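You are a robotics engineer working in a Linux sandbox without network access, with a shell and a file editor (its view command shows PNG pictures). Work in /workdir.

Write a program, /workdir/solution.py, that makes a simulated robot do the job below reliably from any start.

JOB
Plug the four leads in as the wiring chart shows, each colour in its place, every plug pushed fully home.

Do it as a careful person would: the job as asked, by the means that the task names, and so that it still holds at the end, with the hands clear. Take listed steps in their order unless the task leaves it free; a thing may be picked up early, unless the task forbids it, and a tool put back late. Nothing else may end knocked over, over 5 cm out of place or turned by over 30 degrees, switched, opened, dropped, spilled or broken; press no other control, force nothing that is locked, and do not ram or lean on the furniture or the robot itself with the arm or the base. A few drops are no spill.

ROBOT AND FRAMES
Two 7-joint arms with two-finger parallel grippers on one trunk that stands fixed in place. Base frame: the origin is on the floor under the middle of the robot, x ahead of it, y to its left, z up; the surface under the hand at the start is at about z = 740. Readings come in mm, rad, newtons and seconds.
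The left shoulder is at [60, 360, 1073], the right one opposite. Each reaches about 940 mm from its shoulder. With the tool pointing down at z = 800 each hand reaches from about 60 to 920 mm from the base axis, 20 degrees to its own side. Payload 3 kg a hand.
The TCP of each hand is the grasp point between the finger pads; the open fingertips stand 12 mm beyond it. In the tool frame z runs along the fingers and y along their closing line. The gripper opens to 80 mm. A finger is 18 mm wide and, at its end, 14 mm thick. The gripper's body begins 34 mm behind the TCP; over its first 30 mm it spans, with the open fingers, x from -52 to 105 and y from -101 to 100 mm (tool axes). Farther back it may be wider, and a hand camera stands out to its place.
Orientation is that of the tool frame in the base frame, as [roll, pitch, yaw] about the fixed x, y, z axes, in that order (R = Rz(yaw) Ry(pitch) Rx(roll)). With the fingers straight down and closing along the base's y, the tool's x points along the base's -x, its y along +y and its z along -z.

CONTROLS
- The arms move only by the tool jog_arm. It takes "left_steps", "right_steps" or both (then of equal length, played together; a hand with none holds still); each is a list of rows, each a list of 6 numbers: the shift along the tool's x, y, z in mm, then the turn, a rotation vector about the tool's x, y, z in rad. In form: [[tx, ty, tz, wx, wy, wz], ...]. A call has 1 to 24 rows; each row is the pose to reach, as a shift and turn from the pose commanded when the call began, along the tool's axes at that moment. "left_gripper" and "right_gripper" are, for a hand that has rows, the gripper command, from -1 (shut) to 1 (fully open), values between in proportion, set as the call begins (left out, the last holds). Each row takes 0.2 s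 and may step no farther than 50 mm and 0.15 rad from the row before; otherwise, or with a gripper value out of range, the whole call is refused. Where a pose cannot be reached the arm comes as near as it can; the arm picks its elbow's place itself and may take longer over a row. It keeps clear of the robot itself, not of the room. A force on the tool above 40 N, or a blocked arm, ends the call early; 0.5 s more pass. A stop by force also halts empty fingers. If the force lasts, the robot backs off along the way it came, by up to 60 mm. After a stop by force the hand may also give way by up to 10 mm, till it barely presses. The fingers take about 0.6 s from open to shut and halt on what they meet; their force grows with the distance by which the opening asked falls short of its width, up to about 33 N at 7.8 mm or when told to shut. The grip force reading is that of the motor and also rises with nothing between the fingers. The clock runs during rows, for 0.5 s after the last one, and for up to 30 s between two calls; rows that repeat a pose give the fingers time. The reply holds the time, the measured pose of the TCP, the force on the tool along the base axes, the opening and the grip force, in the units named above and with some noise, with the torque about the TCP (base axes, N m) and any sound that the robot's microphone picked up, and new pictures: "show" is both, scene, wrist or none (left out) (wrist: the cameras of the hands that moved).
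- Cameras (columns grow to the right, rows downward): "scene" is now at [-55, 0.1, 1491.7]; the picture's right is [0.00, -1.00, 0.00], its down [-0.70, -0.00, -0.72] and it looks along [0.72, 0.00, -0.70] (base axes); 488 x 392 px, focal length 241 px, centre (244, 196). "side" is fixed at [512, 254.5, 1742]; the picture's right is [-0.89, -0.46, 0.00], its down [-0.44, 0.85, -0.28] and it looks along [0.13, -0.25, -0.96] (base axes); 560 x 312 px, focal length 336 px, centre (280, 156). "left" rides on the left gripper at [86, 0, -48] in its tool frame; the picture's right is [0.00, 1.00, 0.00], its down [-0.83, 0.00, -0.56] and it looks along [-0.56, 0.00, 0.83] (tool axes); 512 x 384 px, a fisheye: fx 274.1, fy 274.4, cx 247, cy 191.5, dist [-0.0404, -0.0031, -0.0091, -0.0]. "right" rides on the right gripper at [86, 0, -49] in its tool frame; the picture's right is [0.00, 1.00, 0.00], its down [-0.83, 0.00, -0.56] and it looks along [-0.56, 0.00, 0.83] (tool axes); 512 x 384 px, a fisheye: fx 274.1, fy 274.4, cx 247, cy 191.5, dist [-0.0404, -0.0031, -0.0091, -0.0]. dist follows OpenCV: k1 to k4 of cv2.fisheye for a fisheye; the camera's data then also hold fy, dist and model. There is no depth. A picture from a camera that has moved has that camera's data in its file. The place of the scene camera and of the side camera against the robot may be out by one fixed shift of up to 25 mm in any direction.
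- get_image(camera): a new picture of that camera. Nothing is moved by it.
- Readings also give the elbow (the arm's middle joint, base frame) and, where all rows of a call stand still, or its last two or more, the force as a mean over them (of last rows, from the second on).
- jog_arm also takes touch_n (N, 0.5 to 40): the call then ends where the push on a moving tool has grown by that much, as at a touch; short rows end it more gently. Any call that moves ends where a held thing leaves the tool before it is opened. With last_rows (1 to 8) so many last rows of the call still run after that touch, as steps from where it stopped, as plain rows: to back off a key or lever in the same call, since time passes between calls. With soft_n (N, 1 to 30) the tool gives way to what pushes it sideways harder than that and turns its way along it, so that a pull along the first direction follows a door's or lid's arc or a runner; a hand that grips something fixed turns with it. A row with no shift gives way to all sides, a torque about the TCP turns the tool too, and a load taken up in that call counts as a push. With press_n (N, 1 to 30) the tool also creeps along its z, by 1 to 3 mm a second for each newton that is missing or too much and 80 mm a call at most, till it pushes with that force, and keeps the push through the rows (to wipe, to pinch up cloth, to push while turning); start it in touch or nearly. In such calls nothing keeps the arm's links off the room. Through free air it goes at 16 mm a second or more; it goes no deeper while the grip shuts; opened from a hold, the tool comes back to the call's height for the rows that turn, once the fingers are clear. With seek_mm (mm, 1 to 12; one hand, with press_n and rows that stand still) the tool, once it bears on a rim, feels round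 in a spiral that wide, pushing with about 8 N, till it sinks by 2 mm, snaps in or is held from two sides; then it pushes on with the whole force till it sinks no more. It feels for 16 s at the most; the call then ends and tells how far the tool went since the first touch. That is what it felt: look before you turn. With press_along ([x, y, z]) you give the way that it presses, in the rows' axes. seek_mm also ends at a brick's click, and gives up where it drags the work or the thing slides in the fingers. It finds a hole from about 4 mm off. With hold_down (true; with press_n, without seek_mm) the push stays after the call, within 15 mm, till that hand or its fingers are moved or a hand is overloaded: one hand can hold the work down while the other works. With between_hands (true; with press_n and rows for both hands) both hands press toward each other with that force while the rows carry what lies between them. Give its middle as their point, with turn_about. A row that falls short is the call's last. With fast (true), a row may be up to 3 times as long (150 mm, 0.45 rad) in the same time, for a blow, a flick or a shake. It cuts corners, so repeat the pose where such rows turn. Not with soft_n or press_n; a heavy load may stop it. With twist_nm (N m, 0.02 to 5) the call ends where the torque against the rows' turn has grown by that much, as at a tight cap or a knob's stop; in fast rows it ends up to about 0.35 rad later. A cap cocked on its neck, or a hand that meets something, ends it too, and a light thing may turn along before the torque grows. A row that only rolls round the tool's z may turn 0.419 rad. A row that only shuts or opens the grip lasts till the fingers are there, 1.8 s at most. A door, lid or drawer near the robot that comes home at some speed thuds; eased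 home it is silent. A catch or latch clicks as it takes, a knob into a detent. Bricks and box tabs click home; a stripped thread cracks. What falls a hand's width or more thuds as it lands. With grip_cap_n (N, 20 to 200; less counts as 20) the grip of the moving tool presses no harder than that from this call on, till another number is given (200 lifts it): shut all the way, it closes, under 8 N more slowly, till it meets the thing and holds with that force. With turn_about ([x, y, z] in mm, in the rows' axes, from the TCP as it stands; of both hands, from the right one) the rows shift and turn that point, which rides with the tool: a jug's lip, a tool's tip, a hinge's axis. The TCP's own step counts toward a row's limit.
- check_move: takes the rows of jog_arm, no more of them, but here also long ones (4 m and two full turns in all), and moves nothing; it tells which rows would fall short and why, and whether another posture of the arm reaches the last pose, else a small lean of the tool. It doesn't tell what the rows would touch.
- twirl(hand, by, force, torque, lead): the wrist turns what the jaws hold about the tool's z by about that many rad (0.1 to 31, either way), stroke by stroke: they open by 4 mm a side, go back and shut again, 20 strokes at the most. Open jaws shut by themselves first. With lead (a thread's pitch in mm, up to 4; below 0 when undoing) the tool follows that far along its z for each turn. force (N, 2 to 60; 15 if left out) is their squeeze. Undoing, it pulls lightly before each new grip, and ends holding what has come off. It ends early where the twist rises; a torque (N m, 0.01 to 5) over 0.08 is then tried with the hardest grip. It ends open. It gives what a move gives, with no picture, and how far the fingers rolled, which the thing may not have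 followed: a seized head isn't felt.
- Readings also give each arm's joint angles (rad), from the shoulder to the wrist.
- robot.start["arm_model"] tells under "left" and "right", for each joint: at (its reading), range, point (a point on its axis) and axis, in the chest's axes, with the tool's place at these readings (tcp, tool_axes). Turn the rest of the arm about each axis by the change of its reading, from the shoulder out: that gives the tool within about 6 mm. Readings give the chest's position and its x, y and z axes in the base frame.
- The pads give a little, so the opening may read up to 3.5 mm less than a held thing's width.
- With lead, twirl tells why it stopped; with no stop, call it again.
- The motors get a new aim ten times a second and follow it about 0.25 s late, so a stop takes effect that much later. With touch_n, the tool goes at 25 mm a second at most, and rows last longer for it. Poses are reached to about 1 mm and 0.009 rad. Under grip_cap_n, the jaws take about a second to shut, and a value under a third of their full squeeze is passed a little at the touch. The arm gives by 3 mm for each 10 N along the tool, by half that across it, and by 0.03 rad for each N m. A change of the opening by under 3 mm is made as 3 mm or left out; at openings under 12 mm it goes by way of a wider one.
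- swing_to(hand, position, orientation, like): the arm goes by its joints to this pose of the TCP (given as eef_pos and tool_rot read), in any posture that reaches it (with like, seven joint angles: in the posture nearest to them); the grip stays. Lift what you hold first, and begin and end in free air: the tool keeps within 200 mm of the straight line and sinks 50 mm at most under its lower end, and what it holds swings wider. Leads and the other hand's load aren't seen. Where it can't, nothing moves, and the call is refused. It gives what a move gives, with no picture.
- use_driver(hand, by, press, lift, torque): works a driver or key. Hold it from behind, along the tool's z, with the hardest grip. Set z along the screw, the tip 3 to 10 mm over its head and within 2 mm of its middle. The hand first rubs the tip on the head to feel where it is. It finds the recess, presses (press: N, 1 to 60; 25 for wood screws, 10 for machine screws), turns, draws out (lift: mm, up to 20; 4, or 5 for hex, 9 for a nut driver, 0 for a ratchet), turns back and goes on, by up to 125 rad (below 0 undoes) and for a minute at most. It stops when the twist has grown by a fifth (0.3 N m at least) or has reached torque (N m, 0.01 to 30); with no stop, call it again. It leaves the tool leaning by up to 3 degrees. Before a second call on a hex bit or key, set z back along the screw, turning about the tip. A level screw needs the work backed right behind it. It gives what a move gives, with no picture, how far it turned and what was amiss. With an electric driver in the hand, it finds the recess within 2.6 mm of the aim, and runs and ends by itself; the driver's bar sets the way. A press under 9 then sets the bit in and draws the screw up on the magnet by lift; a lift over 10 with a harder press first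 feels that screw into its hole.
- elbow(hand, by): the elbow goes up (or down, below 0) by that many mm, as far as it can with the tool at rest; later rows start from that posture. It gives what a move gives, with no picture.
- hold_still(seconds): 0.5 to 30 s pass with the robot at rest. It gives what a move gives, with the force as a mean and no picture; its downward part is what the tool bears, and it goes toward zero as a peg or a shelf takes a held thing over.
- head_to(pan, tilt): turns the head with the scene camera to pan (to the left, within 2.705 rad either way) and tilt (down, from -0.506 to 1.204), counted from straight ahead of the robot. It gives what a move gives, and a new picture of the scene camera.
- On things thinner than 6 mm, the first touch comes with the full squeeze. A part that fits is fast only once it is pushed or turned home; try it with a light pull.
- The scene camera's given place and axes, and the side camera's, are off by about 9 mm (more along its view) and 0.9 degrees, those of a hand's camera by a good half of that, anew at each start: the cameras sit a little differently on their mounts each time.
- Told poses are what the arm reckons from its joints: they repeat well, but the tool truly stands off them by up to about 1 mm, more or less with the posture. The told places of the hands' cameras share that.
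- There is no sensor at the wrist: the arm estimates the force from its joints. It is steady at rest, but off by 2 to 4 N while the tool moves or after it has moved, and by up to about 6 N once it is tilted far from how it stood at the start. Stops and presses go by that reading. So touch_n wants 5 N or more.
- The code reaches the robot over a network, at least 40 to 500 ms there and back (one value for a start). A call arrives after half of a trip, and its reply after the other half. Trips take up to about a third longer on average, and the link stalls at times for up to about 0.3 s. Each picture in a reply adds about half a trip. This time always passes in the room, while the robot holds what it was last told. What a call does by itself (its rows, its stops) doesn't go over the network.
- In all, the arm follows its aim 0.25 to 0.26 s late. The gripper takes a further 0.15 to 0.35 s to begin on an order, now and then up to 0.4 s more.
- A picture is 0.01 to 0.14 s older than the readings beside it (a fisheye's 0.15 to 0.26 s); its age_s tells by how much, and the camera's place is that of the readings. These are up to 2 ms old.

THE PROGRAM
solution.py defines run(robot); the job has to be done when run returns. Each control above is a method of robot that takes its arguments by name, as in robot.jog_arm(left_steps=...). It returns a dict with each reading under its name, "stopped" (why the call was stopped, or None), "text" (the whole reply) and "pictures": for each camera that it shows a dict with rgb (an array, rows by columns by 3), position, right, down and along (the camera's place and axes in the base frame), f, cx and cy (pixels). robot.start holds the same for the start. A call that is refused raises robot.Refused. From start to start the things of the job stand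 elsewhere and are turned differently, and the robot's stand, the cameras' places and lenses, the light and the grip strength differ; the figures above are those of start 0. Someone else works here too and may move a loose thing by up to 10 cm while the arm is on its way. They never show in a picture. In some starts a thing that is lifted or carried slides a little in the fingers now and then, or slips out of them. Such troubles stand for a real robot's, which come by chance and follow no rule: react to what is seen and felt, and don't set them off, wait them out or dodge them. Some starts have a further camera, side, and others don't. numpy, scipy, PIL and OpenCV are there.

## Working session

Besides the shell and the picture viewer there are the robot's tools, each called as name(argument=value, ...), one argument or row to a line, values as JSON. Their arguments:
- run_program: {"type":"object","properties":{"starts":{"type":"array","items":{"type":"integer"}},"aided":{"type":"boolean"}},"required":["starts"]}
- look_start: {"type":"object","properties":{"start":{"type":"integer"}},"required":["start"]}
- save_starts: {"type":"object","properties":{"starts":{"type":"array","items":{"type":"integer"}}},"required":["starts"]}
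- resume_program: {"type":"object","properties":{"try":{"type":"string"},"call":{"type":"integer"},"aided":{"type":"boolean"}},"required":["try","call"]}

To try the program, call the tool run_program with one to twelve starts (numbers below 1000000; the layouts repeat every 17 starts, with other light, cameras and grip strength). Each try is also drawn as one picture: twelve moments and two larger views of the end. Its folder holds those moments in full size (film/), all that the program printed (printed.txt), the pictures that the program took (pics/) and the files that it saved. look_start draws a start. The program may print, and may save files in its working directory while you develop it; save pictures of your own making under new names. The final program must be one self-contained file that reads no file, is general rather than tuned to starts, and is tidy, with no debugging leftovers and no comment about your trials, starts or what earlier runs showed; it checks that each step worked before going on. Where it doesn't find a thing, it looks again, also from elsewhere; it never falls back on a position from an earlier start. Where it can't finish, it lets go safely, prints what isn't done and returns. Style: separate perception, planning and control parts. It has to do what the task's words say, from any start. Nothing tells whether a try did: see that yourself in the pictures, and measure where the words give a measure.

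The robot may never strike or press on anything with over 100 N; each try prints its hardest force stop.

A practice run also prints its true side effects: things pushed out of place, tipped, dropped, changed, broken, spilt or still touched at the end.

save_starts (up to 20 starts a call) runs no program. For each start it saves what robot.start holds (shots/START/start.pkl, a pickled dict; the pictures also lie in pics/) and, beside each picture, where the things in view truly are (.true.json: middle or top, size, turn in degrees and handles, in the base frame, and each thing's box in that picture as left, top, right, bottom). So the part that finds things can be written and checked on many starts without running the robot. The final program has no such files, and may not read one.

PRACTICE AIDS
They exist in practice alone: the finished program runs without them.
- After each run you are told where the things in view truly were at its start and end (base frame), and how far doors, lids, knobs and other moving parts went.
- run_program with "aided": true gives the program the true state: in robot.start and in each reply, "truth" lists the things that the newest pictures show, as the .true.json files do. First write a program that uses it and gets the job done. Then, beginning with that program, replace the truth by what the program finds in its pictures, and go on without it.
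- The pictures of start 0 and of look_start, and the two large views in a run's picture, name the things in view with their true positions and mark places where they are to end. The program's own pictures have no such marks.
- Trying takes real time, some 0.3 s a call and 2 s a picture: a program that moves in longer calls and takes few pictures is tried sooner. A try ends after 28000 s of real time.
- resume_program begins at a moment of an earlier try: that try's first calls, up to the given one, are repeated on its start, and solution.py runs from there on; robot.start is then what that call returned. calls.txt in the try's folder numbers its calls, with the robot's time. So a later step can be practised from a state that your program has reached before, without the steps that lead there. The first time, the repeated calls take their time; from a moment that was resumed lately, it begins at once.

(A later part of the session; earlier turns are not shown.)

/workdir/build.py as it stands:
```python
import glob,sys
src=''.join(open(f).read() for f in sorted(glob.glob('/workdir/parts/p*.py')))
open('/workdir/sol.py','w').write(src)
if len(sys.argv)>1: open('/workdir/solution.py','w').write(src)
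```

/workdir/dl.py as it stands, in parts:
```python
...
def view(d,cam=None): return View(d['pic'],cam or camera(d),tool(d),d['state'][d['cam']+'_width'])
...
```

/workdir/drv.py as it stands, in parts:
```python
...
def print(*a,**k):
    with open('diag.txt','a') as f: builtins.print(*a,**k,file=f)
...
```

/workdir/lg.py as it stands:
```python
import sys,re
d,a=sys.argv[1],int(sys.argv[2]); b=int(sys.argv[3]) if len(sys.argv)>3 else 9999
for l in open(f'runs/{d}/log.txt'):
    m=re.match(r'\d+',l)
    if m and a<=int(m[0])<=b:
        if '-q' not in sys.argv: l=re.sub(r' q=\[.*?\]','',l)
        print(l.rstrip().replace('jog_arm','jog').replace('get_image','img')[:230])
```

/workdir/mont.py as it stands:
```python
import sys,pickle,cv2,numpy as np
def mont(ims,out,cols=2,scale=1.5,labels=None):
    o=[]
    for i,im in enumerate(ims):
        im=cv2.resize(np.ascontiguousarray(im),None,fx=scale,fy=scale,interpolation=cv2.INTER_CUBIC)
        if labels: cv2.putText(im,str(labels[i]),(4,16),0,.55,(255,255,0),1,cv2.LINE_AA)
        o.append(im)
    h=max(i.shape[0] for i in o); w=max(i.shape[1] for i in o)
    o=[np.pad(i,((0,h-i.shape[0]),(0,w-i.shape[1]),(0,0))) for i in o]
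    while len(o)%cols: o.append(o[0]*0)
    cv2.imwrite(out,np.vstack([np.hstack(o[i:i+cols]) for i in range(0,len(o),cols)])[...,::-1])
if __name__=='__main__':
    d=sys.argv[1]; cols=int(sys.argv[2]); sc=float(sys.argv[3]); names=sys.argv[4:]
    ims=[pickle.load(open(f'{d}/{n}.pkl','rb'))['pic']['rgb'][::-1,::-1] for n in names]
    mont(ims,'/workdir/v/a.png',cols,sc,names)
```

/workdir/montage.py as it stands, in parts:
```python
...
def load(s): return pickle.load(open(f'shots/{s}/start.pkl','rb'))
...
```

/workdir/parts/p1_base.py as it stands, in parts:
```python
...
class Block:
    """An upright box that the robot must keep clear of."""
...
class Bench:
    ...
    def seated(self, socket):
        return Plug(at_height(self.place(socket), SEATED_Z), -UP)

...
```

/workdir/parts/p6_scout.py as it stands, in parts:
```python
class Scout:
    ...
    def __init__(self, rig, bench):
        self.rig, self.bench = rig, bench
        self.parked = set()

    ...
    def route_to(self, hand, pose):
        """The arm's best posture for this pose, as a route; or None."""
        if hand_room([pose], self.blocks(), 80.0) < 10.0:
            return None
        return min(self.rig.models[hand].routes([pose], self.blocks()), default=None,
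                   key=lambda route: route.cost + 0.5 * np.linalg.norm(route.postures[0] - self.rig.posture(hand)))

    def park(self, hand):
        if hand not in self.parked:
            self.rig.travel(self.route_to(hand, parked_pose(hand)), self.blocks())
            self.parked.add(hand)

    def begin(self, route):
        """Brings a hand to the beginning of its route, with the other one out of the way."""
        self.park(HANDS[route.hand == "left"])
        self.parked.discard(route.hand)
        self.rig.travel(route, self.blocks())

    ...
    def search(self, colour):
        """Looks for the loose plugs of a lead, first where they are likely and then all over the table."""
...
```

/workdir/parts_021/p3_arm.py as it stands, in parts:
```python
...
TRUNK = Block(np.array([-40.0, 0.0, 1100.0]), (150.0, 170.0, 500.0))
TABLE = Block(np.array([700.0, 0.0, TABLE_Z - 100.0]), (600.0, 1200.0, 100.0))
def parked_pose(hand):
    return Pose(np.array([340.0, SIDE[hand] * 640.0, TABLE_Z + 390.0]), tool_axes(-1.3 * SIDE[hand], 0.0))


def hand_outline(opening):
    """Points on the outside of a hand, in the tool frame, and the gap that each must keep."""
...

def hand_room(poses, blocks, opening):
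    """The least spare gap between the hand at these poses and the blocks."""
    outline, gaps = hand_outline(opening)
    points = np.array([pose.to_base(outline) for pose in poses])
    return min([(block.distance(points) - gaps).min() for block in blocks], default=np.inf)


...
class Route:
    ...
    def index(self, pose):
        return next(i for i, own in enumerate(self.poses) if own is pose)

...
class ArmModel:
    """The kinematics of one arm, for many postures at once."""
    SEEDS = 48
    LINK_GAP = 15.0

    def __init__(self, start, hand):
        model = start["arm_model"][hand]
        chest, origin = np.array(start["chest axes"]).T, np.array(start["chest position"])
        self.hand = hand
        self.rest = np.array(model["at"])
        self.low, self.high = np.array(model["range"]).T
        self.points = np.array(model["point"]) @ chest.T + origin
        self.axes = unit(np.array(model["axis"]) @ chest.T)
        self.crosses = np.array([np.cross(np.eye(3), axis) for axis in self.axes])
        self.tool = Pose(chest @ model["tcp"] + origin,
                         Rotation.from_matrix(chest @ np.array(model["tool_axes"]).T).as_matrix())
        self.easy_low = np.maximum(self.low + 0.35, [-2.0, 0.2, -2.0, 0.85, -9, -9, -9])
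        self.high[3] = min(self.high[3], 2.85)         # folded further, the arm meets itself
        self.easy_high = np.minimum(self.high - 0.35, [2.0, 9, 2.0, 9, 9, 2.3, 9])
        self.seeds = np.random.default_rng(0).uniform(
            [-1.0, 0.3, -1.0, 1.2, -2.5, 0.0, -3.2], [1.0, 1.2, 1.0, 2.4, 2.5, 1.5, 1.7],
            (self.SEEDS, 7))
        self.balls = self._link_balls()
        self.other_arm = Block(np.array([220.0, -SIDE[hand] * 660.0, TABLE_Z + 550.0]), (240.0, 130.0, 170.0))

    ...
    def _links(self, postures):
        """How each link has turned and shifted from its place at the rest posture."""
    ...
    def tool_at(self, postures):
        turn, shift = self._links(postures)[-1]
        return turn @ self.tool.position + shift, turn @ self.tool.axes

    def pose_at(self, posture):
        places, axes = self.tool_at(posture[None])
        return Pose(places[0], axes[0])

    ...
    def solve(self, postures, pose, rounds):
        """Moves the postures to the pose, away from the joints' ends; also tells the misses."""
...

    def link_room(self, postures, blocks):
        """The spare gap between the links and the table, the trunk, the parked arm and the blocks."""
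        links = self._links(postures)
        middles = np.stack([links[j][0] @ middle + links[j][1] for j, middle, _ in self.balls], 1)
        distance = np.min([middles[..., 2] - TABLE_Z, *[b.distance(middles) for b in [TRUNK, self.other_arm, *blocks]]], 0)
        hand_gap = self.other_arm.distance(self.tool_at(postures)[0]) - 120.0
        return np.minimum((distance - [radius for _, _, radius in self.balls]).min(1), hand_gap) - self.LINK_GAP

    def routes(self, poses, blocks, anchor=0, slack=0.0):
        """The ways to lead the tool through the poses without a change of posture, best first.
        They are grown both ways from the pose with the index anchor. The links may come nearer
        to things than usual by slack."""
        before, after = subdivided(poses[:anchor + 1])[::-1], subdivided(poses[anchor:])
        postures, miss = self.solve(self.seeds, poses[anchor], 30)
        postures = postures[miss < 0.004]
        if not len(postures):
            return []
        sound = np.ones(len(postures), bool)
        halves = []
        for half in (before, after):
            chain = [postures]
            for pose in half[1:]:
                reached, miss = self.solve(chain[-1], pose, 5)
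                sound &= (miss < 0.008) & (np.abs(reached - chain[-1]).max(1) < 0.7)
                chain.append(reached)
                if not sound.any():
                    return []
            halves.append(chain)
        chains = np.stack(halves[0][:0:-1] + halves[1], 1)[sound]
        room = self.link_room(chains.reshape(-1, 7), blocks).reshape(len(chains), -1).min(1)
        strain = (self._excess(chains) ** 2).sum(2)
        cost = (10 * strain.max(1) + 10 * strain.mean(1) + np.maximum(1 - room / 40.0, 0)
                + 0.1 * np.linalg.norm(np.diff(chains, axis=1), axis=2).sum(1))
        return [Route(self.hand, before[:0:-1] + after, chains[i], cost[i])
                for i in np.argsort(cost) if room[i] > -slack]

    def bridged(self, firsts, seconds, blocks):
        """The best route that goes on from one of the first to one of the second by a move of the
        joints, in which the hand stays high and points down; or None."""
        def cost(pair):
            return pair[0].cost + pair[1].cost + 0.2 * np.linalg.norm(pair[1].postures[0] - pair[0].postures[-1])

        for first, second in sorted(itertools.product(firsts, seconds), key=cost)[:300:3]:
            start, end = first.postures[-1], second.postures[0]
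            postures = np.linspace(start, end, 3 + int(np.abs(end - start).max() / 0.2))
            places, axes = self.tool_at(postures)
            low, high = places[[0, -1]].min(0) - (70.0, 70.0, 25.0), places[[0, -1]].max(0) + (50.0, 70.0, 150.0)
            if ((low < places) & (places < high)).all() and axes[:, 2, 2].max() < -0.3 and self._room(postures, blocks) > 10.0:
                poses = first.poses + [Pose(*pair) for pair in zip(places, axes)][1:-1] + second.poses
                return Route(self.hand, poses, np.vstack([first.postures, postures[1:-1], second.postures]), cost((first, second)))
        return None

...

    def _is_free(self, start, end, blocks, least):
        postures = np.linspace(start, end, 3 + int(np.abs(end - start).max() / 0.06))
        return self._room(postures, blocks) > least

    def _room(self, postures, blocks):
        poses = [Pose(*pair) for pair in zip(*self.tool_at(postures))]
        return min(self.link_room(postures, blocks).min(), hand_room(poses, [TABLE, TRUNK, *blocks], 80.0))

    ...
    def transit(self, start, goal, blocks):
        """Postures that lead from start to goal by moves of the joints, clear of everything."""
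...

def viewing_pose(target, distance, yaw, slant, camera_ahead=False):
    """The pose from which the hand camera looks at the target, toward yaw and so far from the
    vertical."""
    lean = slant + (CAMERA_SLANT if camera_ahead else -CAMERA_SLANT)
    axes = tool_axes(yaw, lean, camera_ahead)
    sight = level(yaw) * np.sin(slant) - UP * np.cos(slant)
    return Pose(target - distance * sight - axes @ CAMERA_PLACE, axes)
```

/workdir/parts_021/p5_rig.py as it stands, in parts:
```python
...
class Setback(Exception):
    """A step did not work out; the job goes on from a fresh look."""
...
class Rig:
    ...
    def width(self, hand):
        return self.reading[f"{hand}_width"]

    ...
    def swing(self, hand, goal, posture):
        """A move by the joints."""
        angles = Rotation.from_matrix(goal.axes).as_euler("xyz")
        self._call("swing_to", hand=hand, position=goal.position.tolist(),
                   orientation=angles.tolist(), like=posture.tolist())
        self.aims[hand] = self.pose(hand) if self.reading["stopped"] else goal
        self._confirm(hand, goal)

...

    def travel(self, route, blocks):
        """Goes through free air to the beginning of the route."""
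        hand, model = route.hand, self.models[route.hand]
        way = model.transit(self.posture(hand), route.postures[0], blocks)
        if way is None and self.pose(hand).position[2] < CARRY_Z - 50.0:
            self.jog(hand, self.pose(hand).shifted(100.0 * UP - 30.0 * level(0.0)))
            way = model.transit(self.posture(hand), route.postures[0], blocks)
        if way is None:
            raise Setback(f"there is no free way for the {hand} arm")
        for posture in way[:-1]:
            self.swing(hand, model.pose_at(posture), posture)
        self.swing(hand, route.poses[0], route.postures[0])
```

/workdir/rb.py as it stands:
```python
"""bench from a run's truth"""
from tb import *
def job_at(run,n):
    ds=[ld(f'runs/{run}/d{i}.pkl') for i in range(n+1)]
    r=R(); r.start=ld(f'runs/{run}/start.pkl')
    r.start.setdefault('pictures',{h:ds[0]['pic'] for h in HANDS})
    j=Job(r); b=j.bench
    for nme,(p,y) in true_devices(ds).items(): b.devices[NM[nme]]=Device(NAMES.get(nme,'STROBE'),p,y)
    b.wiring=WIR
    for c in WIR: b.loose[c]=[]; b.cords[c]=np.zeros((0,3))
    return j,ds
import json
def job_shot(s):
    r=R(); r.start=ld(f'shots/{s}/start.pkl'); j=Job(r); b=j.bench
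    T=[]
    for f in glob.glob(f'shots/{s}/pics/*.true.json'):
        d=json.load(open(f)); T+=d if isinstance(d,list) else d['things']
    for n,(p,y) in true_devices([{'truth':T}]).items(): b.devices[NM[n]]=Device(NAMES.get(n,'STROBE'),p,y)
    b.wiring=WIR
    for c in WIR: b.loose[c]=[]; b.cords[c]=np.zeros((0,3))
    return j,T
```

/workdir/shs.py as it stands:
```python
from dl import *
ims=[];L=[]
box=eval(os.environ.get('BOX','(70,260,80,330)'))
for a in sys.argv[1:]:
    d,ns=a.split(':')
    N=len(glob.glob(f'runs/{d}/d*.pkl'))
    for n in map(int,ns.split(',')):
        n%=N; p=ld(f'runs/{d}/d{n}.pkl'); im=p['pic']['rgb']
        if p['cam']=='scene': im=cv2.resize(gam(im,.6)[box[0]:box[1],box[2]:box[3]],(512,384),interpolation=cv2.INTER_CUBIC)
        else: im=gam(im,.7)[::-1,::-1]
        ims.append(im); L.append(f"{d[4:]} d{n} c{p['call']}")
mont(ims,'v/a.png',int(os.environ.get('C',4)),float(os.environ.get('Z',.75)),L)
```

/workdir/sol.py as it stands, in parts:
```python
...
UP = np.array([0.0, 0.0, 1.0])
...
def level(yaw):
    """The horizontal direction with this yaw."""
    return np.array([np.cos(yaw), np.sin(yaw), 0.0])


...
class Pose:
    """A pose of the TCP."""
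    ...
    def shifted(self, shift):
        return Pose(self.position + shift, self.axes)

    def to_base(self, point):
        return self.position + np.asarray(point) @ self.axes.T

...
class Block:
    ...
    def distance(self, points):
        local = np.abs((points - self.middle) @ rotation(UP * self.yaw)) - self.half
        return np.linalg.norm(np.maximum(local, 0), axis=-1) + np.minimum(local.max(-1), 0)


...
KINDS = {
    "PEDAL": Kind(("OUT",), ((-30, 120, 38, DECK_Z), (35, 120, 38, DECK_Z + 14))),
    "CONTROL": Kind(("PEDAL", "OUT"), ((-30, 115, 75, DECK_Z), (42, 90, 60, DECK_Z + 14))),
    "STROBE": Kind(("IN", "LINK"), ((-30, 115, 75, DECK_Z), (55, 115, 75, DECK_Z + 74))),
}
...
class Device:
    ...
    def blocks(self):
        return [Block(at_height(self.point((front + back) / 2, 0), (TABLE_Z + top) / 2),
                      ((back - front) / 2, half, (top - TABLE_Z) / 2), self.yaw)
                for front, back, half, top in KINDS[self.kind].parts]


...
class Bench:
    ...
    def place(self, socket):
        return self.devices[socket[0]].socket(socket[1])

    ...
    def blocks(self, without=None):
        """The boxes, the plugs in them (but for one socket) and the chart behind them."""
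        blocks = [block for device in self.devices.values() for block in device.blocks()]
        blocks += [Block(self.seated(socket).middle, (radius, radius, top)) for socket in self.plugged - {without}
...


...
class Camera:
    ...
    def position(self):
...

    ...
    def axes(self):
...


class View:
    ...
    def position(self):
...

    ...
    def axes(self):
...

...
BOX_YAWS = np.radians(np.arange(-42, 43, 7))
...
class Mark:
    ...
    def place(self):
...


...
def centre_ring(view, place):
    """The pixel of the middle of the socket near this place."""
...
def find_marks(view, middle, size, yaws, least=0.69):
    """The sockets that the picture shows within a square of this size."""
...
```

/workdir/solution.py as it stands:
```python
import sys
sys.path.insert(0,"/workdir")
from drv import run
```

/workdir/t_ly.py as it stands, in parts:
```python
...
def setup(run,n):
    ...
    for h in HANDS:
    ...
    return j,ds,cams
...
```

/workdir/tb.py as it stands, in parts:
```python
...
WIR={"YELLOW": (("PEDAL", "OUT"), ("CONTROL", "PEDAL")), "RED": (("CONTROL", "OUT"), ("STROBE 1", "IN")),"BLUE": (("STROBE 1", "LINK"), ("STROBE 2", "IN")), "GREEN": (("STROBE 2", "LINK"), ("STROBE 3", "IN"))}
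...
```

View /workdir/v/a.png

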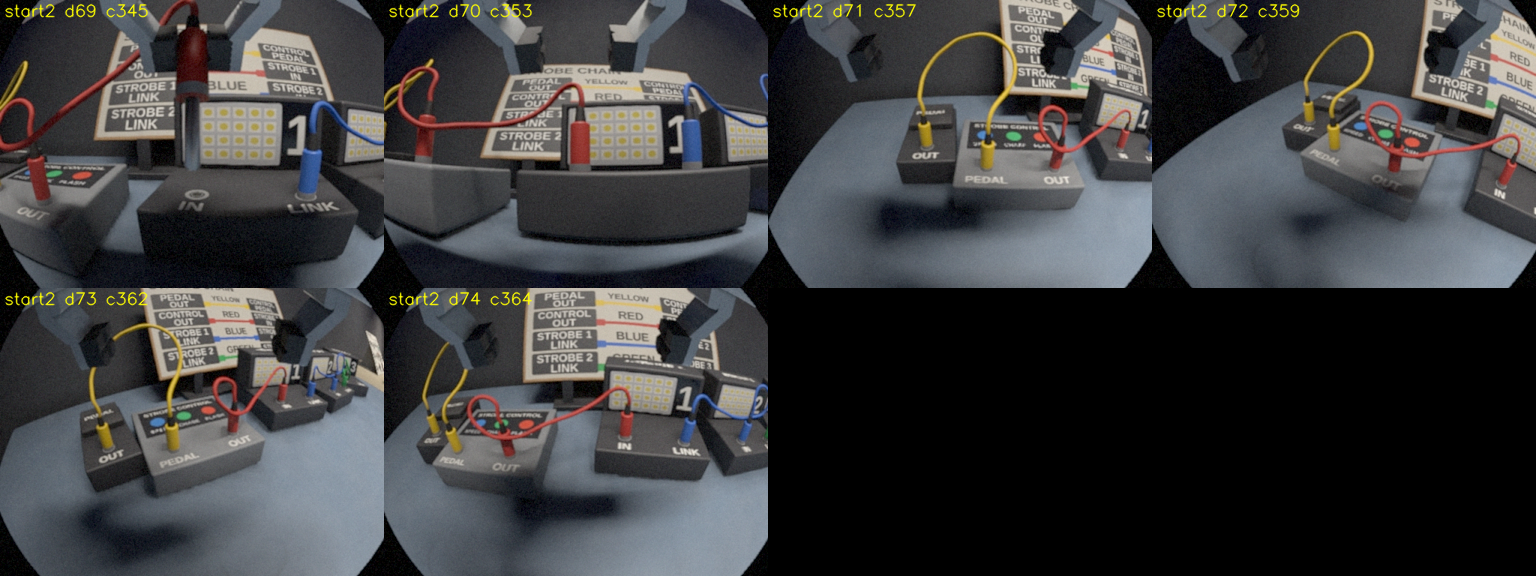

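```bash
cd /workdir && cat t_ly.py | head -30; cat tb.py | head -40; cat dl.py | head -30
```

```text
from rb import *
def setup(run,n):
    j,ds=job_at(run,n); cams=cameras([d for d in ds if d['cam']!='scene']); M=ld(f'runs/{run}/mounts.pkl')
    for h in HANDS:
        cams[h].mount=M[h]; d=next(d for d in ds if d['cam']==h); cams[h].cast=table_cast(view(d,cams[h]),np.array([560,SIDE[h]*300,0]))
    return j,ds,cams
if __name__=='__main__':
    run,c,a,b=sys.argv[1],sys.argv[2],int(sys.argv[3]),int(sys.argv[4])
    j,ds,cams=setup(run,b)
    for n in range(a,b+1):
        v=view(ds[n],cams[ds[n]['cam']]); j.bench.loose[c]=[]; note_leads(j.bench,v,[c])
        T=[true_plug(t) for t in ds[n]['truth'] if t['name']==c.lower()+' plug' and t['centre'][2]<780]
        print(n,ds[n]['cam'],'eye',v.position.round(),[(p.middle.round(1),round(np.degrees(yaw_of(p.axis)))) for p in j.bench.loose[c]],'true',[(p.middle.round(1),round(np.degrees(yaw_of(p.axis)))) for p in T])
from dl import *
NAMES={'foot switch':'PEDAL','strobe controller':'CONTROL'}
NM={'foot switch':'PEDAL','strobe controller':'CONTROL','first strobe':'STROBE 1','second strobe':'STROBE 2','third strobe':'STROBE 3'}
WIR={"YELLOW": (("PEDAL", "OUT"), ("CONTROL", "PEDAL")), "RED": (("CONTROL", "OUT"), ("STROBE 1", "IN")),"BLUE": (("STROBE 1", "LINK"), ("STROBE 2", "IN")), "GREEN": (("STROBE 2", "LINK"), ("STROBE 3", "IN"))}
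def true_plug(t):
    y=np.radians(t['yaw']+90); tl=np.radians(t['tilt']); ax=level(y)*np.sin(tl)-UP*np.cos(tl)
    return Plug(np.array(t['centre'])-11*ax,ax)
class R: pass
def job_for(s):
    ds=survey(s); r=R(); r.start=ld(f'runs/008_start{s}/start.pkl'); r.start["pictures"]={h:ds[0]["pic"] for h in HANDS}; j=Job(r); b=j.bench
    for n,(p,y) in true_devices(ds).items(): b.devices[NM[n]]=Device(NAMES.get(n,'STROBE'),p,y)
    b.wiring=WIR
    cams=cameras(ds)
    for h in HANDS: cams[h].mount=ld('mounts.pkl')[s][h]
    for n in (0,2,3,4,1,6,8,9,10,7):
        v=view(ds[n],cams[ds[n]['cam']])
        if v.camera.cast is None: v.camera.cast=table_cast(v,np.array([560,v.position[1]*.7,0]))
        note_leads(b,v,COLOURS)
    return j
import pickle,glob,sys,os,time
from sol import *
from mont import mont
np.set_printoptions(precision=2,suppress=True,linewidth=170)
def ld(f): return pickle.load(open(f,'rb'))
def gam(im,g): return (255*(im/255.)**g).astype(np.uint8)
def tool(d):
    h=d['cam']; s=d['state']
    return Pose(np.array(s[h+'_eef_pos']),Rotation.from_euler('xyz',s[h+'_tool_rot']).as_matrix())
def camera(d): return Camera(d['pic'],tool(d))
def view(d,cam=None): return View(d['pic'],cam or camera(d),tool(d),d['state'][d['cam']+'_width'])
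def cameras(ds): return {h:camera(next(d for d in ds if d['cam']==h)) for h in HANDS}
S8=[0,2,4,5,9,11,13,16,120,122,128,130]
def survey(s): return [ld(f'/workdir/runs/008_start{s}/d{n}.pkl') for n in range(12)]
def true_devices(ds):
    o={}
    for d in ds:
        for t in d['truth'] or []:
            if t['name'] in('foot switch','strobe controller') or t['name'].endswith(' strobe'):
                yaw=np.radians(t['yaw']+90); o[t['name']]=(at_height(np.array(t['centre'])-42.5*level(yaw),784),yaw)
    return o
```

```bash
cd /workdir && cp -r parts parts_023 && python3 - <<'E'
import re
p='parts/p3_arm.py'; s=open(p).read()
s=s.replace('''def hand_room(poses, blocks, opening):
    """The least spare gap between the hand at these poses and the blocks."""
    outline, gaps = hand_outline(opening)
    points = np.array([pose.to_base(outline) for pose in poses])
    return min([(block.distance(points) - gaps).min() for block in blocks], default=np.inf)
''','''def hand_gaps(poses, blocks, opening):
    """For each of these poses, the spare gap between the hand and the blocks."""
    outline, gaps = hand_outline(opening)
    points = np.array([pose.to_base(outline) for pose in poses])
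    return np.min([(block.distance(points) - gaps).min(1) for block in blocks], 0)


def hand_room(poses, blocks, opening):
    return hand_gaps(poses, blocks, opening).min()
''')
a=s.index('    def link_room'); b=s.index('    def routes')
s=s[:a]+'''    def link_gaps(self, postures, blocks):
        """For each posture, the links' spare gap to the rest of the robot, and that to the table
        and the blocks."""
        links = self._links(postures)
        middles = np.stack([links[j][0] @ middle + links[j][1] for j, middle, _ in self.balls], 1)
        radii = np.array([radius for _, _, radius in self.balls])
        own, outer = (np.min([block.distance(middles) - radii for block in group], (0, 2))
                      for group in ([TRUNK, self.other_arm], [TABLE, *blocks]))
        own = np.minimum(own, self.other_arm.distance(self.tool_at(postures)[0]) - 120.0)
        return np.column_stack([own, outer]) - self.LINK_GAP

    def gaps(self, postures, blocks, opening=80.0):
        """The link_gaps, then the hand's gap to the trunk, and that to the table and the blocks."""
        poses = [Pose(*pair) for pair in zip(*self.tool_at(postures))]
        return np.column_stack([self.link_gaps(postures, blocks), hand_gaps(poses, [TRUNK], opening),
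                                hand_gaps(poses, [TABLE, *blocks], opening)])

'''+s[b:]
s=s.replace("room = self.link_room(chains.reshape(-1, 7), blocks).reshape(len(chains), -1).min(1)","room = self.link_gaps(chains.reshape(-1, 7), blocks).reshape(len(chains), -1).min(1)")
s=s.replace('''            if ((low < places) & (places < high)).all() and axes[:, 2, 2].max() < -0.3 and self._room(postures, blocks) > 10.0:
''','''            if (((low < places) & (places < high)).all() and axes[:, 2, 2].max() < -0.3
                    and self.gaps(postures, blocks).min() > 10.0):
''')
a=s.index('    def _is_free'); b=s.index('def viewing_pose')
s=s[:a]+'''    def _stopovers(self, start, goal):
        """Postures with the hand raised, near the ends and the middle of a way."""
        noise = np.random.default_rng(0).normal(0.0, 0.35, (4, 7)) * [[0], [1], [1], [1]]
        stops = [self.rest[None]]
        for posture, (back, rise) in itertools.product((start, goal, (start + goal) / 2, (start + self.rest) / 2),
                                                       ((60.0, 60.0), (0.0, 120.0), (100.0, 160.0), (80.0, 280.0))):
            pose = self.pose_at(posture).shifted(rise * UP - back * level(0.0))
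            stops.append(self.solve(posture + noise, pose, 12)[0])
        return np.vstack(stops)

    def transits(self, start, goal, blocks, opening):
        """Lists of postures that lead from start to goal by moves of the joints, best first. Each
        gap may be as narrow as it is at the way's ends only close to these."""
        nodes = np.vstack([start, goal, self._stopovers(start, goal)])
        end_places, end_gaps = self.tool_at(nodes[:2])[0], self.gaps(nodes[:2], blocks, opening) - 1.0

        @cache
        def is_free(first, second, wide):
            postures = np.linspace(nodes[first], nodes[second], 3 + int(np.abs(nodes[second] - nodes[first]).max() / 0.05))
            away = np.linalg.norm(self.tool_at(postures)[0][:, None] - end_places, axis=2, keepdims=True)
            wanted, growth = self.WIDE_GAPS if wide else self.NARROW_GAPS
            return (self.gaps(postures, blocks, opening) > np.minimum((end_gaps + away * growth).min(1), wanted)).all()

        ways = [(0, *stops, 1) for count in range(3) for stops in itertools.permutations(range(2, len(nodes)), count)]
        ways.sort(key=lambda way: np.linalg.norm(np.diff(nodes[list(way)], axis=0), axis=1).sum() + 0.5 * len(way))
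        for wide, way in itertools.product((True, False), ways):
            legs = list(zip(way, way[1:]))
            if all(is_free(*leg, wide) for leg in legs[:1] + legs[:0:-1]):
                yield [posture for a, b in legs
                       for posture in np.linspace(nodes[a], nodes[b], 2 + int(np.abs(nodes[b] - nodes[a]).max() / 1.3))[1:]]


'''+s[b:]
s=s.replace('''    LINK_GAP = 15.0
''','''    LINK_GAP = 15.0
    # The gaps that a way through free air keeps, and how fast they must grow from its ends.
    WIDE_GAPS = (0.0, 15.0, 15.0, 70.0), (0.0, 0.05, 0.0, 0.3)
    NARROW_GAPS = (-25.0, 0.0, 0.0, 15.0), (-0.3, 0.0, 0.0, 0.05)
''')
open(p,'w').write(s)
p='parts/p5_rig.py'; s=open(p).read()
a=s.index('        way = model.transit(')
s=s[:a]+'''        for refused in range(6):
            ways = model.transits(self.posture(hand), route.postures[0], blocks, self.width(hand))
            for way in itertools.islice(ways, refused, refused + 1):
                with suppress(Refusal):
                    for posture in way[:-1]:
                        self.swing(hand, model.pose_at(posture), posture)
                    return self.swing(hand, route.poses[0], route.postures[0])
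        raise Setback(f"there is no free way for the {hand} arm")
'''
open(p,'w').write(s)
E
grep -n "link_room\|_room(" parts/*.py | grep -v "hand_room\|finger_room\|box_room"; python3 build.py; cat > t_tr.py <<'E'
from rb import *
import time
def show(m,q,g,blocks,op):
    t=time.time(); w=next(m.transits(q,g,blocks,op),None); t=time.time()-t
    if w is None: print('NONE',t); return
    P=np.vstack([np.linspace(a,b,12) for a,b in zip([q]+w,w)]); G=m.gaps(P,blocks,op)
    print('%.1fs'%t,len(w),'len %.1f/%.1f'%(np.linalg.norm(np.diff([q]+w,axis=0),axis=1).sum(),np.linalg.norm(g-q)),G.min(0).round(),[m.pose_at(x).position.round().tolist() for x in w])
j,ds=job_at('023_start11',45); b=j.bench; b.plugged={e for c in ('GREEN','BLUE') for e in WIR[c]}
m=j.rig.models['left']; blocks=b.blocks(); park=np.array([-2.32,1.43,2.2,2.31,-1.01,1.91,-1.16])
for q in ([1.33,1.32,-1.01,1.72,0.05,-0.23,1.19],[1.63,0.83,-1.21,2.03,-0.06,-0.07,0.97]): show(m,np.array(q),park,blocks,30)
j,ds=job_at('023_start2',45); b=j.bench; b.plugged={e for c in ('GREEN','BLUE') for e in WIR[c]}
m=j.rig.models['left']; blocks=b.blocks()
show(m,np.array([ 1.28,1.24,-0.9,1.37,-0.82,0.03,1.89]),np.array([0.39,1.04,0.68,1.31,-1.31,1.55,-0.79]),blocks,30)
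show(m,np.array([ 1.28,1.24,-0.9,1.37,-0.82,0.03,1.89]),park,blocks,30)
E
python3 t_tr.py
```

```text
1.2s 6 len 7.5/5.9 [-27.  38. 317.  39.] [[728.0, 116.0, 1008.0], [598.0, 258.0, 1177.0], [598.0, 258.0, 1177.0], [511.0, 375.0, 890.0], [442.0, 404.0, 874.0], [341.0, 639.0, 1129.0]]
0.6s 4 len 6.6/6.1 [-108.  192.  335.  111.] [[673.0, 153.0, 923.0], [625.0, 236.0, 1075.0], [482.0, 351.0, 885.0], [341.0, 639.0, 1129.0]]
1.2s 3 len 3.9/3.6 [-18.  88. 292.  19.] [[546.0, -71.0, 859.0], [570.0, -89.0, 835.0], [617.0, -66.0, 843.0]]
1.9s 4 len 6.8/6.0 [-18.  91. 315.  31.] [[641.0, 97.0, 1099.0], [538.0, 291.0, 812.0], [476.0, 366.0, 862.0], [342.0, 639.0, 1129.0]]
```

```bash
cd /workdir && python3 - <<'E'
p='parts/p3_arm.py'; s=open(p).read()
s=s.replace('''    """For each of these poses, the spare gap between the hand and the blocks."""
    outline, gaps = hand_outline(opening)
    points = np.array([pose.to_base(outline) for pose in poses])
    return np.min([(block.distance(points) - gaps).min(1) for block in blocks], 0)
''','''    """The spare gap between the hand and each block, in a row for each pose."""
    outline, gaps = hand_outline(opening)
    points = np.array([pose.to_base(outline) for pose in poses])
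    return np.column_stack([(block.distance(points) - gaps).min(1) for block in blocks])
''')
a=s.index('    def link_gaps'); b=s.index('    def routes')
s=s[:a]+'''    def link_gaps(self, postures, blocks):
        """The spare gaps between the links and the trunk, the parked arm, the table and each
        block, in a row for each posture."""
        links = self._links(postures)
        middles = np.stack([links[j][0] @ middle + links[j][1] for j, middle, _ in self.balls], 1)
        radii = [radius for _, _, radius in self.balls]
        gaps = [(block.distance(middles) - radii).min(1) for block in (TRUNK, self.other_arm, TABLE, *blocks)]
        return np.column_stack([*gaps, self.other_arm.distance(self.tool_at(postures)[0]) - 120.0]) - self.LINK_GAP

    def hand_gaps(self, postures, blocks, opening):
        return hand_gaps([Pose(*pair) for pair in zip(*self.tool_at(postures))], [TRUNK, TABLE, *blocks], opening)

'''+s[b:]
s=s.replace('''                    and self.gaps(postures, blocks).min() > 10.0):
''','''                    and min(self.link_gaps(postures, blocks).min(), self.hand_gaps(postures, blocks, 80.0).min()) > 10.0):
''')
a=s.index('    def transits'); b=s.index('def viewing_pose')
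s=s[:a]+'''    def _free_ways(self, nodes, ways, blocks, opening, gap):
        """Those of the ways from the first node to the second on which the hand keeps this gap to
        each block, or draws away from it if the way begins or ends nearer."""
        end_places, end_gaps = self.tool_at(nodes[:2])[0], self.hand_gaps(nodes[:2], blocks, opening) - 2.0
        least_link_gaps = np.minimum(self.link_gaps(nodes[:2], blocks).min(0) - 5.0, 0.0)

        @cache
        def is_free(first, second):
            postures = np.linspace(nodes[first], nodes[second], 3 + int(np.abs(nodes[second] - nodes[first]).max() / 0.05))
            away = np.linalg.norm(self.tool_at(postures)[0][:, None] - end_places, axis=2, keepdims=True)
            least_gaps = np.minimum((end_gaps + gap * away / 300.0).min(1), gap)
            return ((self.link_gaps(postures, blocks) > least_link_gaps).all()
                    and (self.hand_gaps(postures, blocks, opening) > least_gaps).all())

        return (way for way in ways if is_free(*way[:2]) and is_free(*way[-2:]) and all(map(is_free, way, way[1:])))

    def transits(self, start, goal, blocks, cords, opening):
        """Lists of postures that lead from start to goal by moves of the joints, best first. They
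        keep clear of the blocks, and of the cords if they can."""
        nodes = np.vstack([start, goal, self._stopovers(start, goal)])
        ways = [(0, *stops, 1) for count in range(3) for stops in itertools.permutations(range(2, len(nodes)), count)]
        ways.sort(key=lambda way: np.linalg.norm(np.diff(nodes[list(way)], axis=0), axis=1).sum() + 0.5 * len(way))
        for avoided, gap in ((blocks + cords, 60.0), (blocks + cords, 20.0), (blocks, 15.0)):
            for way in self._free_ways(nodes, ways, avoided, opening, gap):
                yield [posture for a, b in zip(way, way[1:])
                       for posture in np.linspace(nodes[a], nodes[b], 2 + int(np.abs(nodes[b] - nodes[a]).max() / 1.3))[1:]]


'''+s[b:]
a=s.index('    # The gaps that a way through'); b=s.index('\n    def __init__(self, start, hand)')
s=s[:a]+s[b:]
open(p,'w').write(s)
p='parts/p5_rig.py'; s=open(p).read()
s=s.replace("def travel(self, route, blocks):","def travel(self, route, blocks, cords):").replace("route.postures[0], blocks, self.width(hand))","route.postures[0], blocks, cords, self.width(hand))")
open(p,'w').write(s)
p='parts/p6_scout.py'; s=open(p).read()
s=s.replace("self.rig.travel(self.route_to(hand, parked_pose(hand)), self.blocks())","self.rig.travel(self.route_to(hand, parked_pose(hand)), self.blocks(), self.bench.cord_blocks())")
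s=s.replace("self.rig.travel(route, self.blocks())","self.rig.travel(route, self.blocks(), self.bench.cord_blocks())")
open(p,'w').write(s)
p='parts/p1_base.py'; s=open(p).read()
s+='''
    def cord_blocks(self):
        """The room in which the cords rise from the plugs that are in."""
        return [Block(self.seated(socket).middle, (40.0, 50.0, 100.0)) for socket in self.plugged]
'''
open(p,'w').write(s)
E
python3 build.py; cat > t_tr.py <<'E'
from rb import *
import time,re
def show(m,q,g,b,op,quiet=False):
    blocks=b.blocks(); t=time.time(); w=next(m.transits(q,g,blocks,b.cord_blocks(),op),None); t=time.time()-t
    if w is None: print('NONE',t,q,g); return
    P=np.vstack([np.linspace(a,c,12) for a,c in zip([q]+w,w)]); G=[m.link_gaps(P,blocks).min(),m.hand_gaps(P,blocks,op).min(),m.hand_gaps(P,b.cord_blocks(),op).min()]
    print('%.1fs'%t,len(w),'len %.1f/%.1f'%(np.linalg.norm(np.diff([q]+w,axis=0),axis=1).sum(),np.linalg.norm(g-q)),np.round(G),[m.pose_at(x).position.round().astype(int).tolist() for x in [q]+w])
park=np.array([-2.32,1.43,2.2,2.31,-1.01,1.91,-1.16])
j,ds=job_at('023_start11',45); b=j.bench; b.plugged={e for c in ('GREEN','BLUE') for e in WIR[c]}
m=j.rig.models['left']
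for q in ([1.33,1.32,-1.01,1.72,0.05,-0.23,1.19],[1.63,0.83,-1.21,2.03,-0.06,-0.07,0.97]): show(m,np.array(q),park,b,30)
j,ds=job_at('023_start2',45); b=j.bench; b.plugged={e for c in ('GREEN','BLUE') for e in WIR[c]}
m=j.rig.models['left']
show(m,np.array([ 1.28,1.24,-0.9,1.37,-0.82,0.03,1.89]),np.array([0.39,1.04,0.68,1.31,-1.31,1.55,-0.79]),b,30)
show(m,np.array([ 1.28,1.24,-0.9,1.37,-0.82,0.03,1.89]),park,b,30)
b.plugged={e for c in WIR for e in WIR[c]}
L=[l for l in open('runs/023_start2/log.txt')]
def Q(l): return np.array(re.search(r'q=\[(.*?)\]',l)[1].split(),float)
last={}; pairs=[]
prev={}
for l in L:
    w=l.split()
    if w[1]=='get_image' and w[2]!='scene':
        h=w[2]
        if h in prev and np.abs(prev[h]-last[h[0]]).max()>1.0: pairs.append((h,prev[h],last[h[0]]))
        prev[h]=last[h[0]]
    elif 'q=[' in l: last[w[2]]=Q(l)
for h,q,g in pairs[8:40]: show(j.rig.models[h],q,g,b,30)
E
python3 t_tr.py
```

```text
0.8s 5 len 7.0/5.9 [-27.  35. -22.] [[741, -7, 842], [708, 169, 913], [578, 258, 1057], [459, 366, 825], [424, 377, 856], [341, 639, 1129]]
0.6s 4 len 6.9/6.1 [-108.  145.   64.] [[681, -10, 1040], [672, 154, 1012], [545, 236, 1235], [465, 390, 933], [341, 639, 1129]]
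1.4s 3 len 3.9/3.6 [-18.  19.   3.] [[698, -162, 840], [546, -71, 859], [570, -89, 835], [617, -66, 843]]
0.7s 4 len 6.8/6.0 [-18.  31. -11.] [[698, -162, 840], [641, 97, 1099], [538, 291, 812], [476, 366, 862], [342, 639, 1129]]
1.1s 4 len 3.3/2.6 [ 32.  47. -17.] [[714, -254, 886], [654, -254, 946], [743, -240, 982], [740, -366, 1037], [740, -366, 917]]
5.3s 6 len 6.8/5.1 [15. 33.  6.] [[735, -362, 840], [675, -362, 900], [622, -258, 938], [554, -216, 1050], [559, -32, 950], [552, 154, 873], [580, 291, 852]]
0.9s 4 len 4.1/3.5 [19.  1.  1.] [[599, 289, 757], [585, 289, 920], [585, 174, 1035], [627, 83, 948], [645, 0, 920]]
0.2s 3 len 2.4/2.0 [124.  45. -17.] [[711, -87, 855], [651, -87, 915], [716, -109, 938], [627, -65, 955]]
0.5s 3 len 3.2/2.9 [22. 83. 12.] [[809, 56, 1051], [690, 11, 959], [591, 54, 912], [651, 54, 852]]
0.2s 2 len 2.8/2.7 [  0. 131.  65.] [[591, 80, 887], [579, 30, 973], [620, -66, 949]]
0.6s 3 len 2.2/1.8 [16. 86.  4.] [[637, 46, 914], [639, -9, 1155], [698, -161, 1029], [698, -161, 909]]
1.9s 3 len 3.9/3.6 [-18.  21.   3.] [[698, -162, 840], [547, -72, 863], [572, -90, 840], [619, -67, 850]]
1.4s 4 len 4.1/2.9 [51.  1.  1.] [[628, -57, 757], [528, -57, 917], [591, 68, 947], [666, 337, 1040], [666, 337, 920]]
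0.5s 3 len 2.5/1.9 [132.  45. -13.] [[747, 336, 852], [687, 336, 912], [689, 330, 879], [654, 306, 953]]
0.2s 2 len 2.8/2.4 [70. 64. -9.] [[698, 232, 888], [637, 266, 1036], [681, 199, 913]]
0.4s 4 len 4.2/3.7 [113.  93.  84.] [[627, -65, 955], [624, -200, 978], [573, -300, 990], [614, -360, 930], [591, -347, 849]]
0.6s 4 len 4.1/3.6 [21. -4. -4.] [[604, -343, 752], [607, -270, 870], [557, -156, 943], [612, -23, 951], [611, 131, 921]]
0.6s 3 len 2.4/1.8 [118.  46. -14.] [[701, 94, 857], [641, 94, 917], [732, 90, 1020], [604, 127, 951]]
1.2s 3 len 4.7/3.7 [ 14.  36. -18.] [[676, 197, 840], [581, 273, 867], [495, 297, 984], [634, 171, 849]]
0.3s 2 len 2.6/2.2 [-1. 64. -9.] [[685, 125, 888], [644, 117, 1015], [715, 12, 917]]
1.2s 2 len 2.4/2.3 [-57.  34. -30.] [[711, 15, 842], [717, 206, 947], [673, 257, 928]]
0.1s 2 len 1.4/1.2 [ 38. 106.  24.] [[673, 257, 928], [666, 203, 1045], [659, 163, 927]]
0.1s 2 len 2.1/2.0 [ 41. 107.  27.] [[659, 163, 927], [597, 203, 978], [658, 252, 927]]
0.3s 2 len 2.0/1.5 [ 39. 110.  29.] [[658, 252, 927], [568, 162, 1084], [666, 71, 926]]
0.1s 2 len 1.9/1.8 [ 38. 104.  26.] [[654, 102, 925], [594, 150, 973], [655, 201, 923]]
0.4s 2 len 2.5/1.8 [ 42. 104.  26.] [[655, 201, 923], [566, 193, 1050], [663, -123, 929]]
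0.5s 3 len 2.7/1.9 [122. 110.  29.] [[604, 127, 951], [715, -88, 1058], [685, -305, 1050], [685, -305, 930]]
0.3s 2 len 2.1/1.7 [ 59. 122.  47.] [[663, -123, 929], [598, 106, 1073], [656, 299, 956]]
0.1s 1 len 1.3/1.3 [181. 133.  42.] [[663, 280, 955], [663, 324, 954]]
0.1s 3 len 3.2/3.2 [ 85. 153.  71.] [[590, -174, 958], [616, 7, 958], [548, 153, 995], [414, 350, 956]]
0.1s 1 len 1.5/1.5 [100. 199. 199.] [[413, 90, 954], [411, -172, 954]]
0.1s 1 len 1.3/1.3 [181. 135.  42.] [[664, 286, 955], [663, 324, 954]]
0.1s 1 len 1.7/1.7 [265. 187. 187.] [[411, -430, 954], [567, -789, 957]]
0.1s 1 len 1.3/1.3 [271. 195. 195.] [[570, -810, 952], [572, -768, 956]]
0.1s 3 len 3.2/3.1 [ 88. 156.  74.] [[594, -171, 958], [619, 7, 963], [551, 154, 1001], [414, 350, 956]]
0.1s 1 len 1.5/1.5 [102. 199. 199.] [[413, 90, 954], [415, -171, 955]]
```

```bash
cd /workdir && python3 - <<'E'
p='parts/p5_rig.py'; s=open(p).read()
a=s.index('            for way in itertools.islice(ways, refused')
s=s[:a]+'''            way = next(itertools.islice(ways, refused, None), None)
            if way is None:
                break
            with suppress(Refusal):
                for posture in way[:-1]:
                    self.swing(hand, model.pose_at(posture), posture)
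                self.swing(hand, route.poses[0], route.postures[0])
                return
        raise Setback(f"there is no free way for the {hand} arm")
'''
open(p,'w').write(s)
import json,glob,collections
C=collections.Counter()
for f in glob.glob('shots/*/pics/*.true.json'):
    d=json.load(open(f)); T=d if isinstance(d,list) else d['things']
    for t in T: C[t['name']]+=1
print(C)
E
python3 build.py; cat > t_mk.py <<'E'
from t_ly import *
j,ds,cams=setup('023_start2',77)
for n in range(71,78):
    v=view(ds[n],cams[ds[n]['cam']])
    for m in find_marks(v,np.array([750,v.position[1],784.]),500,BOX_YAWS,least=0.55):
        e=min(((m.place-j.bench.place((nm,m.label)))[:2] for nm,d in j.bench.devices.items() if m.label in KINDS[d.kind].labels),key=np.linalg.norm)
        print(n,m.label,round(float(m.score),2),e.round(1),'ring %.2f'%centre_ring(v,m.place)[1])
E
python3 t_mk.py
```

```text
Counter({'yellow plug': 296, 'red plug': 296, 'blue plug': 296, 'green plug': 296, 'yellow lead': 148, 'red lead': 148, 'blue lead': 148, 'green lead': 148, 'second strobe': 132, 'strobe controller': 116, 'third strobe': 104, 'first strobe': 80, 'foot switch': 72, 'wiring chart': 4})
71 PEDAL 0.61 [-0.2  2.4] ring 0.52
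71 OUT 0.59 [-0. -0.] ring 0.23
72 PEDAL 0.68 [-0.7 -1.7] ring 0.65
72 IN 0.55 [ 2.4 -0.4] ring 0.29
73 PEDAL 0.61 [0.2 2.6] ring 0.49
73 OUT 0.61 [0.5 0.8] ring 0.29
74 PEDAL 0.68 [-0.6 -2.6] ring 0.63
74 LINK 0.6 [ 2.4 -0.6] ring 0.36
75 PEDAL 0.64 [-1.1 -1.5] ring 0.65
75 LINK 0.6 [ 1.4 -0.1] ring 0.26
75 IN 0.56 [ 2.1 -0.8] ring 0.27
76 PEDAL 0.63 [-0.9  3.2] ring 0.51
76 OUT 0.61 [-0.3 -0.3] ring 0.21
77 LINK 0.64 [ 1.8 -0.4] ring 0.39
77 LINK 0.63 [ 4.7 -3.2] ring 0.52
77 IN 0.6 [ 1.7 -0.9] ring 0.37
```

```bash
cd /workdir && python3 lg.py 023_start2 160 182; python3 shs.py 023_start2:34,35,36,37; cat tt.py | head -20; python3 tt.py 023_start2 blue 33 38
```

```text
160 jog l t=269.8 p=[650.1, 50.1, 853.5] F=[-0.5, -0.8, -0.6] w=80.2
161 jog l t=271.1 p=[650.1, 50.0, 852.7] F=[-0.3, -0.8, -1.1] w=47.9  {'left_gripper': 0.18999999999999995}
162 jog l t=272.4 p=[656.0, 54.4, 797.0] F=[-0.2, 1.8, 0.7] w=47.9
163 jog l t=273.3 p=[656.0, 54.8, 776.8] F=[0.2, 0.2, 0.3] w=47.9
164 jog l t=276.3 p=[655.5, 53.8, 754.9] F=[1.2, 0.9, 0.2] w=47.9  {'touch_n': 6.0} ["stopped in row 10 (left hand): the force on the tool changed by as much as was asked; the commanded pose now lies on the row's line, as far alon
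165 jog l t=282.0 p=[656.7, 55.1, 755.2] F=[1.4, 0.2, -0.9] w=18.6  {'left_gripper': -1.0}
166 swing_to l t=283.1 p=[656.5, 54.2, 793.5] F=[-0.2, 0.4, -1.8] w=18.6 dq=0.02
167 jog l t=284.0 p=[656.9, 53.6, 774.7] F=[1.1, -0.6, -1.0] w=18.6
168 jog l t=286.7 p=[656.8, 53.6, 755.1] F=[1.8, -0.4, -0.1] w=18.6  {'touch_n': 6.0} ["stopped in row 10 (left hand): the force on the tool changed by as much as was asked; the commanded pose now lies on the row's line, as far al
169 jog l t=288.0 p=[656.8, 53.7, 755.1] F=[1.3, -0.4, -0.1] w=30.4  {'left_gripper': -0.25}
170 jog l t=289.3 p=[656.8, 53.6, 804.2] F=[2.3, -0.9, -1.1] w=30.4
171 swing_to l t=291.9 p=[668.7, 13.1, 869.0] F=[0.3, -0.3, 0.3] w=30.4 dq=0.02
172 swing_to l t=294.3 p=[623.6, -64.7, 955.0] F=[-0.5, -0.4, 0.0] w=30.4 dq=0.01
173 jog l t=296.1 p=[623.7, -64.3, 954.8] F=[-0.6, 0.0, 0.0] w=80.2  {'left_gripper': 1.0}
174 img left d36
175 swing_to l t=298.8 p=[679.0, 55.0, 851.4] F=[-1.2, -0.9, 0.4] w=80.2 dq=0.01
176 img left d37
177 jog l t=300.9 p=[635.4, 46.5, 911.0] F=[-1.3, -0.8, 0.0] w=80.2
178 img left d38
179 jog l t=302.8 p=[679.0, 55.1, 852.7] F=[0.2, -0.2, 1.3] w=80.2
180 jog l t=304.4 p=[678.9, 55.6, 851.3] F=[0.3, -0.6, 0.8] w=30.0  {'left_gripper': -0.25}
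181 jog l t=305.7 p=[663.3, 51.3, 795.0] F=[-0.3, -0.5, -0.4] w=30.0
182 jog l t=306.6 p=[663.1, 51.2, 775.3] F=[0.5, -1.7, 1.3] w=30.0
from dl import *
d,c=sys.argv[1],sys.argv[2]; a=int(sys.argv[3]); b=int(sys.argv[4]) if len(sys.argv)>4 else 999
for n in range(a,b+1):
    try: p=ld(f'runs/{d}/d{n}.pkl')
    except: break
    print(f"d{n} c{p['call']}",np.round(p['state'][p['cam']+'_eef_pos']),[([int(v) for v in t['centre']],int(wrap(np.radians(t['yaw']+90))*57.3),t['tilt']) for t in p['truth'] or [] if t['name']==c+' plug'],[[[int(v) for v in k] for k in t['corners']] for t in p['truth'] or [] if t['name']==c+' lead'] if '-c' in sys.argv else '')
d33 c150 [624. -64. 954.] [([765, -64, 792], -159, 0), ([644, 54, 748], 173, 86)] 
d34 c157 [650.  50. 853.] [([765, -64, 792], -159, 0), ([644, 54, 748], 173, 86)] 
d35 c159 [592.  81. 888.] [([765, -64, 792], -159, 0), ([644, 54, 748], 173, 86)] 
d36 c174 [624. -64. 955.] [([764, -64, 792], -159, 0), ([648, 50, 748], -179, 85)] 
d37 c176 [679.  55. 851.] [([764, -64, 792], -159, 0), ([648, 50, 748], -179, 85)] 
d38 c178 [635.  46. 911.] [([764, -64, 792], -159, 0), ([648, 50, 748], -179, 85)] 
```

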